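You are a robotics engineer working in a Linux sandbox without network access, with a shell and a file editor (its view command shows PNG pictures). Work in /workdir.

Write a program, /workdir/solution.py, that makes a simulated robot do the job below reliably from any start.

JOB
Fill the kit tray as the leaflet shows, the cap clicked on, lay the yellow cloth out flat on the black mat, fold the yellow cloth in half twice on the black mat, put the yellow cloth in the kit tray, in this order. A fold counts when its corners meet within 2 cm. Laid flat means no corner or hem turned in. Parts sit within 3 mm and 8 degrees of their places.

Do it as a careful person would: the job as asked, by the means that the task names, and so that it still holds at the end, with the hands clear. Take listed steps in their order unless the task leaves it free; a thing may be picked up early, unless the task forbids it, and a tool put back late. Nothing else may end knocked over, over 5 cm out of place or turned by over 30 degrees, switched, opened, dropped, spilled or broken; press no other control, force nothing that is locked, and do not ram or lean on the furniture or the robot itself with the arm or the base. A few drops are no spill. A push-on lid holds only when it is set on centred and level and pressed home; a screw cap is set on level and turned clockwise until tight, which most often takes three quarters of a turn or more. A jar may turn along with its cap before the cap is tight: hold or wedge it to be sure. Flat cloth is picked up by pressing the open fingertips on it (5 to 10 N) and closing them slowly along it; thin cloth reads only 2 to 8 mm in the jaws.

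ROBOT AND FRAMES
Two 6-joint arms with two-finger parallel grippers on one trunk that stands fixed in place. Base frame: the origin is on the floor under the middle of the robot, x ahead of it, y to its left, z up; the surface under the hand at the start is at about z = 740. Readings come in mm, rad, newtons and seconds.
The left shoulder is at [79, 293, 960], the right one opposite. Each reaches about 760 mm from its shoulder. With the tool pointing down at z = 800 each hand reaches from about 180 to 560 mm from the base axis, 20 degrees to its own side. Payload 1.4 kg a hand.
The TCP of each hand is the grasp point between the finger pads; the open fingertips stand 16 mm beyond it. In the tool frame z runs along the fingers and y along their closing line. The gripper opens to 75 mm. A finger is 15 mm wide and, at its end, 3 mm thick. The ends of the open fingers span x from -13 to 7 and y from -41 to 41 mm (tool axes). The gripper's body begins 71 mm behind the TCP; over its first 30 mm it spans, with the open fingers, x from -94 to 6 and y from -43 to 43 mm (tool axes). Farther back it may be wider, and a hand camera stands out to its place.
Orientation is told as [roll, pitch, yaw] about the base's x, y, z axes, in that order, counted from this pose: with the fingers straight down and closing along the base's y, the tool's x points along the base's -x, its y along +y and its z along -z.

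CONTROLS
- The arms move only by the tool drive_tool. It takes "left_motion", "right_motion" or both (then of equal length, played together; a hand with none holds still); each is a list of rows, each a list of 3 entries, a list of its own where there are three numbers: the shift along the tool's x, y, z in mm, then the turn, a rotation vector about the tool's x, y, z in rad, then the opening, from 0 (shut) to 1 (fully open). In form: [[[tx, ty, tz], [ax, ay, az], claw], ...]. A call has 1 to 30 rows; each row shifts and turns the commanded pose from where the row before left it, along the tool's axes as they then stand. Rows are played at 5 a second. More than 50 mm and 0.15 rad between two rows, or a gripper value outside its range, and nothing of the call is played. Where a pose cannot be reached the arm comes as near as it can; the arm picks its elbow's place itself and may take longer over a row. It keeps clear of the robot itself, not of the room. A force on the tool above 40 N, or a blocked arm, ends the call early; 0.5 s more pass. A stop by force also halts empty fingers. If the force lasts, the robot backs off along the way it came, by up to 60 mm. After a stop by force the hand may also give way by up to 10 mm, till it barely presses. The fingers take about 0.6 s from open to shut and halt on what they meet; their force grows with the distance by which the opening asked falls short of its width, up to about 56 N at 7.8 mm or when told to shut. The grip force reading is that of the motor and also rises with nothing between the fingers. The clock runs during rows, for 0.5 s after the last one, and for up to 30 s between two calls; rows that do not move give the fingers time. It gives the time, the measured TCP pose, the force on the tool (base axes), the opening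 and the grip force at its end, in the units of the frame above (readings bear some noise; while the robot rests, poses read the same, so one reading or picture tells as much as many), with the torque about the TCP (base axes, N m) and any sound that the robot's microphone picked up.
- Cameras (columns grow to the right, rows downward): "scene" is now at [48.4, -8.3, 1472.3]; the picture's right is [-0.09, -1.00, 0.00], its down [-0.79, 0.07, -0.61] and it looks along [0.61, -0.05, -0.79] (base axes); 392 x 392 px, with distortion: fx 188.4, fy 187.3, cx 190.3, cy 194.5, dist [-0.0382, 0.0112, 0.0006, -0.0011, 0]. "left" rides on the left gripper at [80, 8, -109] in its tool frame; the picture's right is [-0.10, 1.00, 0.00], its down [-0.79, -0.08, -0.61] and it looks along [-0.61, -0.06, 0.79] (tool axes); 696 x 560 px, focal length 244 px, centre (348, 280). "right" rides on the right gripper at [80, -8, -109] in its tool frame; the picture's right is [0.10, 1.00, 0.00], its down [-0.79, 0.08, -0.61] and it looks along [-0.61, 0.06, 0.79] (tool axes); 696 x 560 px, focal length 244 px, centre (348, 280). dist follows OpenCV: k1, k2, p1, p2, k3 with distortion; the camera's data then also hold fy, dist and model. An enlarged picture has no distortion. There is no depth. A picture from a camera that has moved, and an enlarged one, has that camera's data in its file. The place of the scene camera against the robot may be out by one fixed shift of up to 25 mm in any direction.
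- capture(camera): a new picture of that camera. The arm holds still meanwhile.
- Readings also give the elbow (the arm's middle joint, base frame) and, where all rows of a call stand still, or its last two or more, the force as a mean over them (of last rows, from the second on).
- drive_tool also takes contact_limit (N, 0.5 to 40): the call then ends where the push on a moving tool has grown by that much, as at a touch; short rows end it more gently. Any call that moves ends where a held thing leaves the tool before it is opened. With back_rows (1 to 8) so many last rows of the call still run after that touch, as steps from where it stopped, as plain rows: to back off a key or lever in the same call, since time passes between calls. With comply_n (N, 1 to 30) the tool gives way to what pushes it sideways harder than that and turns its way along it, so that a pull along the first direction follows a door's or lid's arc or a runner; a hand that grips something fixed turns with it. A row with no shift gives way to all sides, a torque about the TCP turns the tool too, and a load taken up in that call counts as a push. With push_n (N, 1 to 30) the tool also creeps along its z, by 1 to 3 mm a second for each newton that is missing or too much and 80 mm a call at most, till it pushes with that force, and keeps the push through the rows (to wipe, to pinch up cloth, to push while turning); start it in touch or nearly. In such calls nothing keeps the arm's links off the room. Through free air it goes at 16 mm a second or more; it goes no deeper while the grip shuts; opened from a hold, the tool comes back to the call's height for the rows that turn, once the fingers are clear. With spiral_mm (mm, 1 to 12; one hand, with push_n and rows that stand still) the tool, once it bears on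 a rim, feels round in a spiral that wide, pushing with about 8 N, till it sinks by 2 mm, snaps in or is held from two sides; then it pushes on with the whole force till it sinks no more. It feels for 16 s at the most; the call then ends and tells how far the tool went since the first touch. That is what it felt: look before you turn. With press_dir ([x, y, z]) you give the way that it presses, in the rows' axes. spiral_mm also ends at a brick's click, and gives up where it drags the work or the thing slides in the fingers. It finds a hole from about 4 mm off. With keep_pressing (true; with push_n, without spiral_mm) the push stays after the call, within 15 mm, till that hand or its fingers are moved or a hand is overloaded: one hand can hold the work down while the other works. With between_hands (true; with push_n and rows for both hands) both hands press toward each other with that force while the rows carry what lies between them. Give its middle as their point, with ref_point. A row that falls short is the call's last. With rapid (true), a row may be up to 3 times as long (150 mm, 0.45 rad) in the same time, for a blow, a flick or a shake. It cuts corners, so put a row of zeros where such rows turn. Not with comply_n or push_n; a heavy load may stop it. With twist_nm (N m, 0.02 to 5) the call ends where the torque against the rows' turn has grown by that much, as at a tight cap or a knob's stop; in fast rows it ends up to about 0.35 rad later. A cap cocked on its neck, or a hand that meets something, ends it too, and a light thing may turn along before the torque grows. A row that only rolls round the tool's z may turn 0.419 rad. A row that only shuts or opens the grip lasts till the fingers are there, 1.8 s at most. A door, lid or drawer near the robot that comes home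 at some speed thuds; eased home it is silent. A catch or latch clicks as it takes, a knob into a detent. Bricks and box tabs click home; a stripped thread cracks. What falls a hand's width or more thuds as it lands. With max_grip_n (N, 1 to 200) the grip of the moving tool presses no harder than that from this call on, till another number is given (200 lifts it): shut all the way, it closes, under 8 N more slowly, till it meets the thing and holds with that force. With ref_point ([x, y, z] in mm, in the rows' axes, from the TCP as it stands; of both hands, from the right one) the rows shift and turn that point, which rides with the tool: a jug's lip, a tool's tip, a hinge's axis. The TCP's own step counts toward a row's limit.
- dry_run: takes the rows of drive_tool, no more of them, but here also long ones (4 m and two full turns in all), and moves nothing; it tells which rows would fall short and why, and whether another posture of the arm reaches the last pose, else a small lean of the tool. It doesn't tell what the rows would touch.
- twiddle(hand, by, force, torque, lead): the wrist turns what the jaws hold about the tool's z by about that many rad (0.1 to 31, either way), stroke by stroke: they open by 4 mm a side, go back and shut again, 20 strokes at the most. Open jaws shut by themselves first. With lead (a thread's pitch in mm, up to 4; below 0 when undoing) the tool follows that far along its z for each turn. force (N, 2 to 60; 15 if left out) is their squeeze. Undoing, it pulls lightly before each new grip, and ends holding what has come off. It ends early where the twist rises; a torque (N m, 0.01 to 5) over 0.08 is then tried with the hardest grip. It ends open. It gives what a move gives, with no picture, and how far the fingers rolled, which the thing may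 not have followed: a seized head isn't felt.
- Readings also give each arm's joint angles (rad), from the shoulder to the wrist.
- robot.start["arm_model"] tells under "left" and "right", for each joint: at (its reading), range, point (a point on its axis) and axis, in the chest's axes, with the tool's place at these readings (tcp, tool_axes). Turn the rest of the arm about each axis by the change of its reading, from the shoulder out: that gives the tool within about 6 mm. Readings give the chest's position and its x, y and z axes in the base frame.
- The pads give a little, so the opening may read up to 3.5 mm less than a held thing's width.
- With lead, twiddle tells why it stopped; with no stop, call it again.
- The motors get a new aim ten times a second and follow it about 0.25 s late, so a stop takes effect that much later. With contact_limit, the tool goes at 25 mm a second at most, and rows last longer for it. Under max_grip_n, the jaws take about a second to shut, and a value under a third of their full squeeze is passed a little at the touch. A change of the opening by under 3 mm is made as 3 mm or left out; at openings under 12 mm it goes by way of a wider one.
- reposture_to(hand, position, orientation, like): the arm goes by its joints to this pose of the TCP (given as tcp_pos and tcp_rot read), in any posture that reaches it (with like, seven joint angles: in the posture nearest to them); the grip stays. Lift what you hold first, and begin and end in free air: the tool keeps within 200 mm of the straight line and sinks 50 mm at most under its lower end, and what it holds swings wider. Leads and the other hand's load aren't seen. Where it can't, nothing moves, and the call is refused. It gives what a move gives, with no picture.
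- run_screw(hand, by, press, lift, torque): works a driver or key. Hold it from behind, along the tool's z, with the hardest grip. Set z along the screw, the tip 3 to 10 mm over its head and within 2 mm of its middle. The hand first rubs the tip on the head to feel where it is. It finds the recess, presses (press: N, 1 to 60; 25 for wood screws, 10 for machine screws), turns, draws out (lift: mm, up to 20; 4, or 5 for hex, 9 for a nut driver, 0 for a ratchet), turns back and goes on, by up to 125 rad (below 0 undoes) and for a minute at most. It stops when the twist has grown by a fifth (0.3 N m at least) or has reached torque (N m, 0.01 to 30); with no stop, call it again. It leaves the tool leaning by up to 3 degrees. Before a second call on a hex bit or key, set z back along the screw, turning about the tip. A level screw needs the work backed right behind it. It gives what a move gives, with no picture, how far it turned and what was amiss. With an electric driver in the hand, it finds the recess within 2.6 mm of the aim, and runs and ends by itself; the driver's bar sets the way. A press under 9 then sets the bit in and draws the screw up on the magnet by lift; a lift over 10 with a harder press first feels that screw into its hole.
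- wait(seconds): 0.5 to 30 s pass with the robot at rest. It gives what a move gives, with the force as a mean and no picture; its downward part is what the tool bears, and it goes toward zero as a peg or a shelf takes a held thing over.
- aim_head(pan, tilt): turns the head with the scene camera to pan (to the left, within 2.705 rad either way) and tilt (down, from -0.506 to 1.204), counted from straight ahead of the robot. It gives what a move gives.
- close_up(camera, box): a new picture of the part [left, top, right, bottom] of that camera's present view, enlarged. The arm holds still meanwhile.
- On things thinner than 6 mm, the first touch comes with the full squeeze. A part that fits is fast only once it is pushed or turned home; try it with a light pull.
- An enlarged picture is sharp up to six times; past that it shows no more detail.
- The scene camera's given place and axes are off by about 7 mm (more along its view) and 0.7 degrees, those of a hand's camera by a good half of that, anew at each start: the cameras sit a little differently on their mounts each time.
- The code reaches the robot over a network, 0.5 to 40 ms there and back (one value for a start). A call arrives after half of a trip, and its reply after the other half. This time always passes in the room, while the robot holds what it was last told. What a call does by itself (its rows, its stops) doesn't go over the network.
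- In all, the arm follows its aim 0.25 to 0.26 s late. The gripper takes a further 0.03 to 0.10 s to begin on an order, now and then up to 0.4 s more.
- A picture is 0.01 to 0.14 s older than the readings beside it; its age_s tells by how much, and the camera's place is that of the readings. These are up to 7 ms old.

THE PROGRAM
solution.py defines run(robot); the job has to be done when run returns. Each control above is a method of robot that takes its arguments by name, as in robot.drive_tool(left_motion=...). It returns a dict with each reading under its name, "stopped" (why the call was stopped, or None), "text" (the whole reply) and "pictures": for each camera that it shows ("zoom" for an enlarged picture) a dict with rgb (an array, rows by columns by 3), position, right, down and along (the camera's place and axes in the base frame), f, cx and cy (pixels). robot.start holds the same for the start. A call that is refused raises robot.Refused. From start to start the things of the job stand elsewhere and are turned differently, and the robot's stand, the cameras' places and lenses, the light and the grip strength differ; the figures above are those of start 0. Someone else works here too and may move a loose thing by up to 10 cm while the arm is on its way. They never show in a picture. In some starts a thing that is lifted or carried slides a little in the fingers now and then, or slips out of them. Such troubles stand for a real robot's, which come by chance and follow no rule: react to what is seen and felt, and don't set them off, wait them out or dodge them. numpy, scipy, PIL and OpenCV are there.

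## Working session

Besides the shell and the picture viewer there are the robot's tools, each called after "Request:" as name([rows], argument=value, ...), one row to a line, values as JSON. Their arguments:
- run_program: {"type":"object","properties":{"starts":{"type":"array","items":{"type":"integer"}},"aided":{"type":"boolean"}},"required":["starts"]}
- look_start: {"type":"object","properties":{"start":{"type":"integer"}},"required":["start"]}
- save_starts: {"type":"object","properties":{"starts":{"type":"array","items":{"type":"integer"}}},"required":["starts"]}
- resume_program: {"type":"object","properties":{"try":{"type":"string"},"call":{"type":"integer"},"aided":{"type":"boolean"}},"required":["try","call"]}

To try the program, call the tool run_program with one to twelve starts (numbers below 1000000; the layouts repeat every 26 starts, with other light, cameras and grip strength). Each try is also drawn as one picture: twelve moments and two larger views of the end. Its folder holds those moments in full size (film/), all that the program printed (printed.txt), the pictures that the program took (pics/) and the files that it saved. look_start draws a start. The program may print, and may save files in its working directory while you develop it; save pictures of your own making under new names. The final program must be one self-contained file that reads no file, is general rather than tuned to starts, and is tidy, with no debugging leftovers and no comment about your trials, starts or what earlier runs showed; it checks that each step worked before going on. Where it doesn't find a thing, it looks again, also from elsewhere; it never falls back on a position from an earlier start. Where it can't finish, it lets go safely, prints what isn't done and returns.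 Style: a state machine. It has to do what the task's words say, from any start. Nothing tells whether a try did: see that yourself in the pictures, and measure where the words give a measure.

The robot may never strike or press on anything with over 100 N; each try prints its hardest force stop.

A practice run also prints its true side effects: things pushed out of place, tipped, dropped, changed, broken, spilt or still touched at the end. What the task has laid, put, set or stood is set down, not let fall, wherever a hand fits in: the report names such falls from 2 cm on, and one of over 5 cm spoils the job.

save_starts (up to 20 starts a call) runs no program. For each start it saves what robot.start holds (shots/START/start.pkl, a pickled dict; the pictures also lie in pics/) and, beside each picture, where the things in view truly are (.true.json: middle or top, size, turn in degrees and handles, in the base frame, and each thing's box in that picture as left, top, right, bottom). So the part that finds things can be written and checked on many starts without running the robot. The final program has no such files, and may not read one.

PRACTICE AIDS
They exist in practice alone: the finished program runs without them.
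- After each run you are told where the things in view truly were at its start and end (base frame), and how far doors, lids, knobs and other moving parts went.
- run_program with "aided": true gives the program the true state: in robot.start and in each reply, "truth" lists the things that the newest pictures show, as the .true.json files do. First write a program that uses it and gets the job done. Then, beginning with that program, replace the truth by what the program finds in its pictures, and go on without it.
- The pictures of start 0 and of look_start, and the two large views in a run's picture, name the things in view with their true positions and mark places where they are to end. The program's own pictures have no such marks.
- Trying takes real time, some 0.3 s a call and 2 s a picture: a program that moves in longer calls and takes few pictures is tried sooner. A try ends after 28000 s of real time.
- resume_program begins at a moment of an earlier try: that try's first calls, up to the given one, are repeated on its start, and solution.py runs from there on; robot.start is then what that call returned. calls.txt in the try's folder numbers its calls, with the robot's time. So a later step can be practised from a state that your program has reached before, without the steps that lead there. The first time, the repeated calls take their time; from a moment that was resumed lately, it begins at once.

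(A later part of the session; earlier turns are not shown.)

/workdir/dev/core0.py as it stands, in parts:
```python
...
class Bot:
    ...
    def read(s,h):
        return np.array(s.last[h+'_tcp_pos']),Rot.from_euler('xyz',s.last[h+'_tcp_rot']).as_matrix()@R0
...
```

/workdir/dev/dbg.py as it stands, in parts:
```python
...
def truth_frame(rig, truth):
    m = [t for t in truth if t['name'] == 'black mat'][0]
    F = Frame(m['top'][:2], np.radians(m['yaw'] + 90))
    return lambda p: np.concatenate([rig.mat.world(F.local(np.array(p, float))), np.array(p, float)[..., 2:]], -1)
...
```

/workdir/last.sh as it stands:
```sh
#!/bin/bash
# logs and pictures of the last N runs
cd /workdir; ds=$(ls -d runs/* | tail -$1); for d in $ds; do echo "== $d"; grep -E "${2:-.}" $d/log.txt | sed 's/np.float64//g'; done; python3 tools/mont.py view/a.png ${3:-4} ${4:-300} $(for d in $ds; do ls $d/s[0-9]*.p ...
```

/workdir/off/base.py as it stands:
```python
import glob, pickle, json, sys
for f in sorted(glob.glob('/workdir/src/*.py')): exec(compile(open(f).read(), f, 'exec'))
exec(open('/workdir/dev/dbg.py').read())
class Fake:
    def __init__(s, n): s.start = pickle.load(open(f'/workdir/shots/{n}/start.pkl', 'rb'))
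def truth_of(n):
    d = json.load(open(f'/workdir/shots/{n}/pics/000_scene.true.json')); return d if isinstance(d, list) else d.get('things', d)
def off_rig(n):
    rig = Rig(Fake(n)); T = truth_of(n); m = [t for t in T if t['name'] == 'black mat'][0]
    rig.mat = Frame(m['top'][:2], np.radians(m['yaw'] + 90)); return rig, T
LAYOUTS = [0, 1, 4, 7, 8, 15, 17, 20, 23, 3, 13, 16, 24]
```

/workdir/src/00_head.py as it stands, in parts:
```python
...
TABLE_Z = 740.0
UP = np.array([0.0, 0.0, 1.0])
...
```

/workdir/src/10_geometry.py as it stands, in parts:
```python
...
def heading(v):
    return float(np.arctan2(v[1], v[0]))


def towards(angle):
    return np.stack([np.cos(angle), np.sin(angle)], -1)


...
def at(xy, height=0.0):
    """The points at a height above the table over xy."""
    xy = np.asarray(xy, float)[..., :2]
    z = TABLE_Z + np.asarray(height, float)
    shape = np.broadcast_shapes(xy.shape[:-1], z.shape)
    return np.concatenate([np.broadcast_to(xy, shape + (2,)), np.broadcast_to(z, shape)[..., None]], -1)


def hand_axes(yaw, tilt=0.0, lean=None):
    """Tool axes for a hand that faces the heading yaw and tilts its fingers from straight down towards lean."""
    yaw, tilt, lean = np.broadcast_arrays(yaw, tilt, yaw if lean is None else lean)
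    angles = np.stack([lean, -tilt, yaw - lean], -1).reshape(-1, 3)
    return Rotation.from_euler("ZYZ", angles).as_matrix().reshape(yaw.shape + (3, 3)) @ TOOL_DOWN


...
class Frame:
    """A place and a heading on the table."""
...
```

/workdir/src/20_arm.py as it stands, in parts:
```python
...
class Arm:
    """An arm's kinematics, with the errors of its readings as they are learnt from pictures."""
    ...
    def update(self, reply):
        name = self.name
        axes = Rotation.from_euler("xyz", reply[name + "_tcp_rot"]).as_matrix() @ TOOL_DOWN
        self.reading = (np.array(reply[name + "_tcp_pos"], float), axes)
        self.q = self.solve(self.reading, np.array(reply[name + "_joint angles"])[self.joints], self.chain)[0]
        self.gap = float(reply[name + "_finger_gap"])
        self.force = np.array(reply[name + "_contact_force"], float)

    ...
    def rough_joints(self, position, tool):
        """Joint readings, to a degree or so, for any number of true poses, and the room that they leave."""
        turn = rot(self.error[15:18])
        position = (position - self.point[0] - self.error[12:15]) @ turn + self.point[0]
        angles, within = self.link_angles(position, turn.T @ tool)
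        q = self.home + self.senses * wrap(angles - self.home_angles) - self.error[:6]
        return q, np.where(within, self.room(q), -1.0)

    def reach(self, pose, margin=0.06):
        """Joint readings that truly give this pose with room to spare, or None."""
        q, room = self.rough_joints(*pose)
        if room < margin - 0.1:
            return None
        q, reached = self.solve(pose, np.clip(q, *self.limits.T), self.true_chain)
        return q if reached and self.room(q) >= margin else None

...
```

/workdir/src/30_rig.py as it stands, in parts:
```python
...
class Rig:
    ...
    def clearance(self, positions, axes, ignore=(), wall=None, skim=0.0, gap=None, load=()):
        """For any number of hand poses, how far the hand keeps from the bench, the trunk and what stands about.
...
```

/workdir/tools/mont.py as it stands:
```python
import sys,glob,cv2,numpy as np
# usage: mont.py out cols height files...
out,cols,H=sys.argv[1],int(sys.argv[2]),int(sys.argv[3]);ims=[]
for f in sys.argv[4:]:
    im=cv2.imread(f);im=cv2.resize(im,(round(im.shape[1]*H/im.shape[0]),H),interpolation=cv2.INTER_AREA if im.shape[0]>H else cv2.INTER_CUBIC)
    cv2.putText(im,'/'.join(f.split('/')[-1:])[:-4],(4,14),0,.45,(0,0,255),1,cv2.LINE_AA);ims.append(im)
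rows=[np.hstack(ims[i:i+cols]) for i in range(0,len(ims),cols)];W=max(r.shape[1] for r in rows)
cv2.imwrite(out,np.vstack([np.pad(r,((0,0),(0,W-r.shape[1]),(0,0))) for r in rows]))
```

Request:
run_program(starts=[29,72,50,45], aided=true)

```text
start 29: the program ran to its end; ended at 395 s after 338 calls; force stops 0; side effects: none; picture: runs/129_start29/film.png
truly, at the start (base frame, mm): screen spray middle [361.0, -264.0, 784.0], turned 113.0 degrees; dust brush middle [406.0, -421.0, 776.0], turned 57.0 degrees; swab tube middle [492.0, -264.0, 773.0], turned 162.0 degrees; spray cap middle [584.0, -208.0, 753.0], turned -31.0 degrees; yellow cloth middle [455.0, 75.0, 757.0], its own corners [[552.0, 140.0, 741.0], [493.0, 66.0, 741.0], [445.0, -36.0, 741.0], [396.0, 139.0, 709.0]], 34% lying open; black mat top [344.0, -182.0, 740.0], turned -135.0 degrees; kit tray top [636.0, -64.0, 744.0], turned -135.0 degrees; thumb nut middle [283.0, -431.0, 745.0], turned -135.0 degrees; thumb nut middle [320.0, -468.0, 745.0], turned -135.0 degrees; thumb nut middle [356.0, -505.0, 745.0], turned -135.0 degrees; thumb nut middle [393.0, -542.0, 745.0], turned -135.0 degrees; face plate middle [258.0, -569.0, 755.0], turned -135.0 degrees; panel rest middle [258.0, -569.0, 746.0], turned -135.0 degrees
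truly, at the end (base frame, mm): screen spray middle [761.0, -25.0, 787.0], turned 153.0 degrees; dust brush middle [719.0, 18.0, 780.0], turned 48.0 degrees; swab tube middle [681.0, 57.0, 777.0], turned 123.0 degrees; spray cap middle [761.0, -25.0, 823.0], turned -89.0 degrees; yellow cloth middle [455.0, 75.0, 757.0], its own corners [[552.0, 140.0, 741.0], [493.0, 66.0, 741.0], [445.0, -36.0, 741.0], [396.0, 139.0, 709.0]], 34% lying open; black mat top [344.0, -182.0, 740.0], turned -135.0 degrees; kit tray top [634.0, -69.0, 744.0], turned -136.0 degrees; face plate middle [258.0, -569.0, 755.0], turned -135.0 degrees; panel rest middle [258.0, -569.0, 746.0], turned -135.0 degrees; thumb nut middle [283.0, -431.0, 745.0], turned -135.0 degrees; thumb nut middle [320.0, -468.0, 745.0], turned -135.0 degrees; terminal case middle [134.0, -693.0, 766.0], turned -135.0 degrees; thumb nut middle [356.0, -505.0, 745.0], turned -135.0 degrees; thumb nut middle [393.0, -542.0, 745.0], turned -135.0 degrees; encoder knob middle [375.0, -644.0, 747.0], turned -135.0 degrees; keyboard unit middle [-18.0, -756.0, 745.0], turned -133.0 degrees

start 72: the program ran to its end; ended at 111 s after 196 calls; force stops 0; side effects: none; picture: runs/129_start72/film.png
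truly, at the start (base frame, mm): screen spray middle [780.0, -170.0, 784.0], turned -50.0 degrees; dust brush middle [500.0, -166.0, 776.0], turned 70.0 degrees; swab tube middle [599.0, -218.0, 773.0], turned 65.0 degrees; spray cap middle [488.0, -102.0, 753.0], turned 29.0 degrees; yellow cloth middle [424.0, 134.0, 759.0], its own corners [[392.0, 246.0, 741.0], [444.0, 163.0, 741.0], [518.0, 105.0, 757.0], [342.0, 87.0, 741.0]], 30% lying open; black mat top [472.0, -85.0, 740.0], turned -90.0 degrees; kit tray top [595.0, 204.0, 744.0], turned -90.0 degrees; thumb nut middle [605.0, -305.0, 745.0], turned -90.0 degrees; kit tray middle [595.0, 235.0, 755.0], turned -90.0 degrees
truly, at the end (base frame, mm): screen spray middle [780.0, -170.0, 784.0], turned -50.0 degrees; dust brush middle [500.0, -166.0, 776.0], turned 70.0 degrees; swab tube middle [599.0, -218.0, 773.0], turned 65.0 degrees; spray cap middle [488.0, -102.0, 753.0], turned 29.0 degrees; yellow cloth middle [424.0, 134.0, 759.0], its own corners [[392.0, 246.0, 741.0], [444.0, 163.0, 741.0], [518.0, 105.0, 757.0], [342.0, 87.0, 741.0]], 30% lying open; black mat top [472.0, -85.0, 740.0], turned -90.0 degrees; kit tray top [595.0, 204.0, 744.0], turned -90.0 degrees
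Stopped in the step 'fill': no hand can take a part where it has to go.

start 50: the program ran to its end; ended at 361 s after 311 calls; force stops 0; side effects: none; picture: runs/129_start50/film.png
truly, at the start (base frame, mm): screen spray middle [571.0, -262.0, 784.0], turned -19.0 degrees; dust brush middle [436.0, -269.0, 776.0], turned -32.0 degrees; swab tube middle [456.0, -412.0, 773.0], turned -166.0 degrees; spray cap middle [506.0, -132.0, 753.0], turned -127.0 degrees; yellow cloth middle [504.0, 69.0, 757.0], its own corners [[583.0, 151.0, 741.0], [522.0, 90.0, 741.0], [537.0, -35.0, 765.0], [412.0, 116.0, 741.0]], 35% lying open; black mat top [380.0, -146.0, 740.0], turned -135.0 degrees; kit tray top [671.0, -29.0, 744.0], turned -135.0 degrees; face plate middle [293.0, -534.0, 755.0], turned -135.0 degrees; panel rest middle [293.0, -534.0, 746.0], turned -135.0 degrees; thumb nut middle [318.0, -396.0, 745.0], turned -135.0 degrees; thumb nut middle [355.0, -433.0, 745.0], turned -135.0 degrees; thumb nut middle [392.0, -470.0, 745.0], turned -135.0 degrees; terminal case middle [170.0, -658.0, 766.0], turned -135.0 degrees; thumb nut middle [428.0, -506.0, 745.0], turned -135.0 degrees; encoder knob middle [368.0, -651.0, 747.0], turned -135.0 degrees; encoder knob middle [410.0, -608.0, 747.0], turned -135.0 degrees
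truly, at the end (base frame, mm): screen spray middle [796.0, 11.0, 787.0], turned -42.0 degrees; dust brush middle [755.0, 54.0, 780.0], turned -86.0 degrees; swab tube middle [717.0, 93.0, 777.0], turned -160.0 degrees; spray cap middle [796.0, 11.0, 823.0], turned -134.0 degrees; yellow cloth middle [503.0, 69.0, 757.0], its own corners [[583.0, 151.0, 741.0], [522.0, 90.0, 741.0], [536.0, -35.0, 741.0], [411.0, 116.0, 741.0]], 34% lying open; black mat top [380.0, -146.0, 740.0], turned -135.0 degrees; kit tray top [670.0, -34.0, 744.0], turned -136.0 degrees; face plate middle [293.0, -534.0, 755.0], turned -135.0 degrees; panel rest middle [293.0, -534.0, 746.0], turned -135.0 degrees; terminal case middle [170.0, -658.0, 766.0], turned -135.0 degrees; thumb nut middle [318.0, -396.0, 745.0], turned -135.0 degrees; thumb nut middle [355.0, -433.0, 745.0], turned -135.0 degrees; thumb nut middle [392.0, -470.0, 745.0], turned -135.0 degrees; keyboard unit middle [18.0, -721.0, 745.0], turned -133.0 degrees; encoder knob middle [368.0, -651.0, 747.0], turned -135.0 degrees; thumb nut middle [428.0, -506.0, 745.0], turned -135.0 degrees

start 45: the program ran to its end; ended at 223 s after 202 calls; force stops 0; side effects: none; picture: runs/129_start45/film.png
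truly, at the start (base frame, mm): screen spray middle [473.0, -170.0, 784.0], turned 36.0 degrees; dust brush middle [483.0, -234.0, 776.0], turned -74.0 degrees; swab tube middle [318.0, -202.0, 773.0], turned -100.0 degrees; spray cap middle [494.0, -330.0, 753.0], turned 155.0 degrees; yellow cloth middle [518.0, 171.0, 759.0], its own corners [[553.0, 234.0, 741.0], [548.0, 151.0, 741.0], [476.0, 151.0, 810.0], [473.0, 224.0, 742.0]], 20% lying open; black mat top [344.0, -111.0, 740.0], turned -135.0 degrees; kit tray top [609.0, 10.0, 744.0], turned 59.0 degrees; face plate middle [258.0, -499.0, 755.0], turned -135.0 degrees; panel rest middle [258.0, -499.0, 746.0], turned -135.0 degrees; thumb nut middle [320.0, -397.0, 745.0], turned -135.0 degrees; thumb nut middle [356.0, -434.0, 745.0], turned -135.0 degrees; thumb nut middle [283.0, -361.0, 745.0], turned -135.0 degrees; thumb nut middle [393.0, -471.0, 745.0], turned -135.0 degrees; encoder knob middle [375.0, -573.0, 747.0], turned -135.0 degrees; encoder knob middle [332.0, -615.0, 747.0], turned -135.0 degrees; terminal case middle [134.0, -622.0, 766.0], turned -135.0 degrees
truly, at the end (base frame, mm): screen spray middle [495.0, -66.0, 787.0], turned 35.0 degrees; dust brush middle [546.0, -97.0, 780.0], turned -60.0 degrees; swab tube middle [592.0, -125.0, 777.0], turned -122.0 degrees; spray cap middle [495.0, -66.0, 823.0], turned -172.0 degrees; yellow cloth middle [518.0, 171.0, 759.0], its own corners [[553.0, 234.0, 741.0], [548.0, 151.0, 741.0], [476.0, 151.0, 810.0], [473.0, 224.0, 742.0]], 20% lying open; black mat top [344.0, -111.0, 740.0], turned -135.0 degrees; kit tray top [607.0, 9.0, 744.0], turned 59.0 degrees; face plate middle [258.0, -499.0, 755.0], turned -135.0 degrees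; panel rest middle [258.0, -499.0, 746.0], turned -135.0 degrees; terminal case middle [134.0, -622.0, 766.0], turned -135.0 degrees; thumb nut middle [283.0, -361.0, 745.0], turned -135.0 degrees; thumb nut middle [320.0, -397.0, 745.0], turned -135.0 degrees; encoder knob middle [332.0, -615.0, 747.0], turned -135.0 degrees; thumb nut middle [356.0, -434.0, 745.0], turned -135.0 degrees; encoder knob middle [375.0, -573.0, 747.0], turned -135.0 degrees; thumb nut middle [393.0, -471.0, 745.0], turned -135.0 degrees
```

```bash
cd /workdir; ./last.sh 4 "TROUBLE|set_down|insert|None|CRASH|Trouble|Error|touch|wall|tray|fetch" 8 200 | cut -c1-140
```

```text
== runs/129_start29
STATE fetch_tray 74.9 6
fetch [   0. -200.]
spray set_down right tilt 0.3 [362. -58. 740.]
STATE fetch_tray 102.5 8
fetch [   0. -200.]
cap set_down right tilt 0.3 [ 367. -341.  740.]
STATE fetch_tray 132.9 10
fetch [   0. -200.]
tube set_down right tilt 0.2 [ 258. -166.  740.]
STATE fetch_tray 160.9 12
fetch [   0. -200.]
   tray seen [-2.9  1.7] 0.71
   wall 2.7 [2.3 2.1 1. ]
spray insert right tilt 0.5 [ 608. -141.  744.]
cap insert right tilt 0.5 [ 605. -142.  810.]
TROUBLE the cap was not picked up
cap insert right tilt 0.5 [ 605. -142.  810.]
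brush insert right tilt 0.5 [ 563. -102.  744.]
tube insert right tilt 0.4 [523. -64. 744.]
STATE return_tray 368.3 21
   tray seen [-1.3  0.4] 0.72
   wall 2.7 [ 2.4  1.  -0.2]
STATE return_tray 394.2 22
== runs/129_start45
spray insert right tilt 0.3 [493. -96. 744.]
cap insert right tilt 0.4 [492. -97. 810.]
brush insert right tilt 0.3 [ 542. -126.  744.]
   by touch [-1.6  0.4  0. ] moved [-0.2 -0.1  0.4]
tube insert right tilt 0.5 [ 588. -153.  744.]
== runs/129_start50
STATE fetch_tray 68.2 5
fetch [   0. -240.]
spray set_down right tilt 0.3 [362. -78. 740.]
STATE fetch_tray 98.1 7
fetch [   0. -240.]
cap set_down right tilt 0.4 [ 357. -361.  740.]
STATE fetch_tray 125.8 9
fetch [   0. -240.]
brush set_down right tilt 0.2 [ 290. -148.  740.]
STATE fetch_tray 152.2 11
fetch [   0. -240.]
   tray seen [-2.3 -3.5] 0.64
   wall 2.6 [2.8 1.5 2.4]
spray insert right tilt 0.5 [ 614. -161.  744.]
cap insert right tilt 0.5 [ 611. -161.  810.]
brush insert right tilt 0.5 [ 571. -120.  744.]
   by touch [-3.   0.2  0. ] moved [-2.3  1.   2.3]
tube insert right tilt 0.4 [531. -81. 744.]
STATE return_tray 332.6 18
   tray seen [-1.7 -0.9] 0.65
   wall 2.6 [3.2 1.3 0.9]
STATE return_tray 360.7 18
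== runs/129_start72
TROUBLE no hand can take a part where it has to go
TROUBLE no hand can take a part where it has to go
TROUBLE no hand can take a part where it has to go
TROUBLE no hand can take a part where it has to go
TROUBLE no hand can take a part where it has to go
TROUBLE no hand can take a part where it has to go
TROUBLE no hand can take a part where it has to go
TROUBLE no hand can take a part where it has to go
TROUBLE no hand can take a part where it has to go
TROUBLE no hand can take a part where it has to go
TROUBLE no hand can take a part where it has to go
TROUBLE no hand can take a part where it has to go
TROUBLE no hand can take a part where it has to go
TROUBLE no hand can take a part where it has to go
TROUBLE no hand can take a part where it has to go
```

```bash
cd /workdir && cat > off/reach3.py <<'E'
exec(open('/workdir/off/base.py').read())
for f in ('129_start72', '115_start20'):
    d = pickle.load(open(f'/workdir/runs/{f}/state.pkl', 'rb')); a = Arm.__new__(Arm); a.__dict__.update(d['arms'][1]); rig, T = off_rig(20); rig.mat = Frame(*d['mat'])
    foot = at(truth_frame(rig, T)([780, -170, 740])); az = heading(foot[:2] - a.base - a.error[12:14]); print(f, foot, a.error[:15])
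    for tilt in (1.05, 1.1, 1.15, 1.2, 1.25):
        R = hand_axes(az, tilt); out = []
        for h in (55, 60, 65):
            s = np.arange(-30, 30, 1.); P = foot + UP * h + at(towards(az) * s[:, None], -TABLE_Z); room = a.rough_joints(P, np.array([R] * 60))[1]
            out.append((h, 'rough', s[room > .08].max(), 'exact', max(x for x, p in zip(s, P) if a.reach((p, R), .03) is not None), 'clear', round(float(rig.clearance(P[30], R, gap=50)))))
        print(tilt, *out)
E
python3 off/reach3.py | sed 's/np.float64//g'; python3 tools/mont.py view/a.png 2 600 runs/126_start25/s05_.png runs/129_start72/film/$(ls runs/129_start72/film | sed -n 3p)
```

```text
129_start72 [ 784. -205.  740.] [  0.    -0.01  -0.01  -0.05   0.03  -0.03   0.     0.02   0.02   0.09   0.09   0.   -11.59 -33.93   0.61]
1.05 (55, 'rough', (-26.0), 'exact', (-25.0), 'clear', 12) (60, 'rough', (-26.0), 'exact', (-25.0), 'clear', 17) (65, 'rough', (-26.0), 'exact', (-25.0), 'clear', 22)
1.1 (55, 'rough', (-18.0), 'exact', (-18.0), 'clear', 5) (60, 'rough', (-18.0), 'exact', (-17.0), 'clear', 10) (65, 'rough', (-18.0), 'exact', (-17.0), 'clear', 15)
1.15 (55, 'rough', (-12.0), 'exact', (-11.0), 'clear', -2) (60, 'rough', (-11.0), 'exact', (-11.0), 'clear', 3) (65, 'rough', (-11.0), 'exact', (-10.0), 'clear', 8)
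1.2 (55, 'rough', (-5.0), 'exact', (-5.0), 'clear', -9) (60, 'rough', (-5.0), 'exact', (-5.0), 'clear', -4) (65, 'rough', (-5.0), 'exact', (-4.0), 'clear', 1)
1.25 (55, 'rough', (0.0), 'exact', (0.0), 'clear', -16) (60, 'rough', (0.0), 'exact', (1.0), 'clear', -11) (65, 'rough', (1.0), 'exact', (1.0), 'clear', -6)
115_start20 [ 780. -185.  740.] [  0.    -0.    -0.02  -0.05   0.02  -0.02   0.     0.02   0.02   0.08   0.08   0.   -15.99 -15.1    1.95]
1.05 (55, 'rough', (-26.0), 'exact', (-26.0), 'clear', 12) (60, 'rough', (-26.0), 'exact', (-26.0), 'clear', 17) (65, 'rough', (-26.0), 'exact', (-26.0), 'clear', 22)
1.1 (55, 'rough', (-19.0), 'exact', (-18.0), 'clear', 5) (60, 'rough', (-19.0), 'exact', (-18.0), 'clear', 10) (65, 'rough', (-19.0), 'exact', (-18.0), 'clear', 15)
1.15 (55, 'rough', (-12.0), 'exact', (-12.0), 'clear', -2) (60, 'rough', (-12.0), 'exact', (-12.0), 'clear', 3) (65, 'rough', (-12.0), 'exact', (-11.0), 'clear', 8)
1.2 (55, 'rough', (-6.0), 'exact', (-6.0), 'clear', -9) (60, 'rough', (-6.0), 'exact', (-5.0), 'clear', -4) (65, 'rough', (-6.0), 'exact', (-5.0), 'clear', 1)
1.25 (55, 'rough', (-1.0), 'exact', (-1.0), 'clear', -16) (60, 'rough', (-1.0), 'exact', (0.0), 'clear', -11) (65, 'rough', (0.0), 'exact', (0.0), 'clear', -6)
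```

View /workdir/view/a.png

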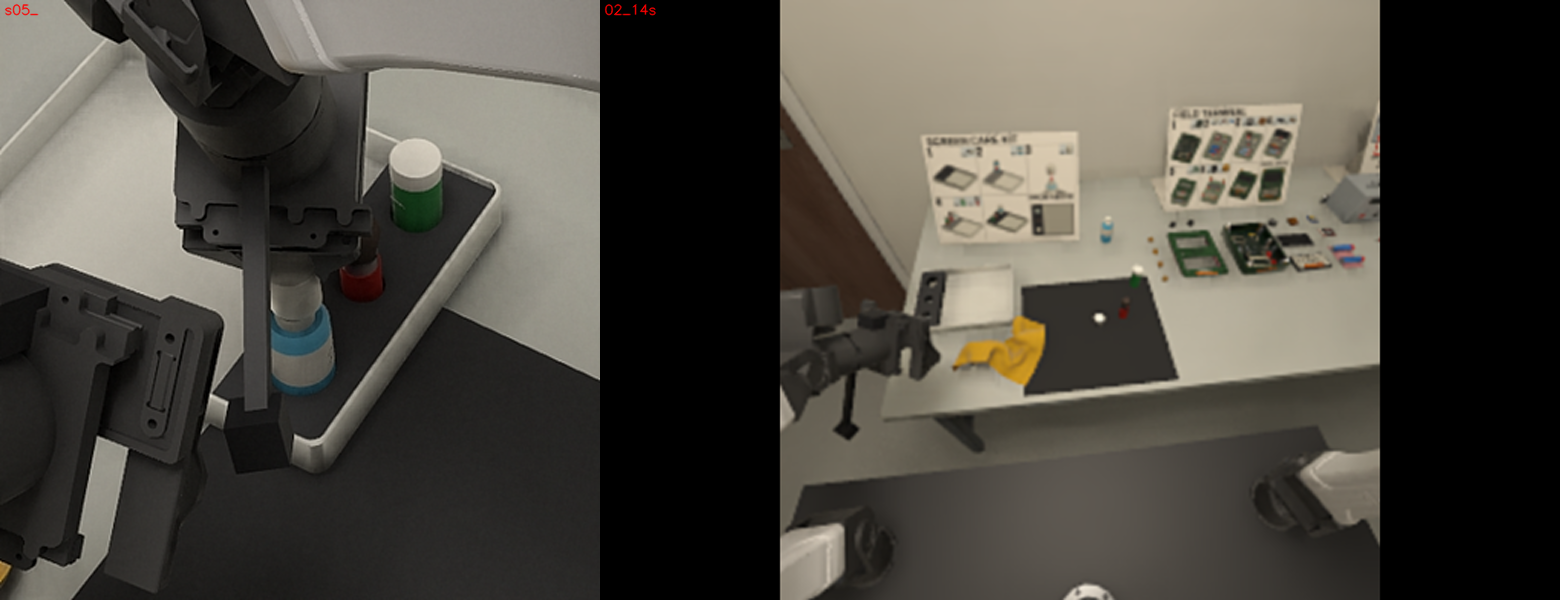

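```bash
cd /workdir; ls; wc -l src/*.py dev/*.py off/*.py; cat b.sh bd.sh last.sh
```

```text
__pycache__
b.sh
bd.sh
dev
last.sh
off
pics
rows.sh
runs
shots
show.sh
solution.py
src
start0
tools
view
    25 src/00_head.py
   279 src/10_geometry.py
   285 src/20_arm.py
   367 src/30_rig.py
   243 src/40_tray.py
   101 src/55_cloth_sight.py
   105 src/58_bench.py
   354 src/59_parts.py
   243 src/60_cloth_moves.py
   314 src/62_folding.py
   130 src/80_job.py
    27 dev/c0.py
    15 dev/c1.py
     3 dev/c2.py
    35 dev/c3.py
    75 dev/c4.py
   167 dev/c5.py
    77 dev/c6.py
    45 dev/c7.py
    26 dev/cal.py
    79 dev/core0.py
    46 dev/dbg.py
    12 dev/e1.py
    16 dev/e2.py
    14 dev/e3.py
     6 dev/j0.py
    10 dev/p0.py
    12 dev/p1.py
    13 dev/p2.py
    19 dev/p3.py
    20 dev/p4.py
     9 dev/p5.py
     7 dev/y.py
    11 off/base.py
    11 off/cal1.py
    15 off/cal2.py
    15 off/cal3.py
     8 off/cal4.py
    22 off/cap1.py
    16 off/det.py
    21 off/det2.py
    15 off/det3.py
     5 off/det4.py
     8 off/det5.py
     6 off/f23.py
    20 off/feas.py
    26 off/feas2.py
    24 off/feas3.py
    14 off/foam1.py
    16 off/ov.py
     2 off/pic.py
    28 off/plan1.py
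    19 off/plotl.py
    16 off/reach1.py
     7 off/reach2.py
    10 off/reach3.py
    16 off/rect.py
  3530 total
#!/bin/bash
cd /workdir; cat src/*.py "$@" > solution.py; python3 -m py_compile solution.py
#!/bin/bash
cd /workdir; ./b.sh dev/dbg.py dev/c0.py dev/c3.py dev/c4.py dev/c5.py dev/c6.py dev/c7.py dev/c2.py
#!/bin/bash
# logs and pictures of the last N runs
cd /workdir; ds=$(ls -d runs/* | tail -$1); for d in $ds; do echo "== $d"; grep -E "${2:-.}" $d/log.txt | sed 's/np.float64//g'; done; python3 tools/mont.py view/a.png ${3:-4} ${4:-300} $(for d in $ds; do ls $d/s[0-9]*.png; done)
```

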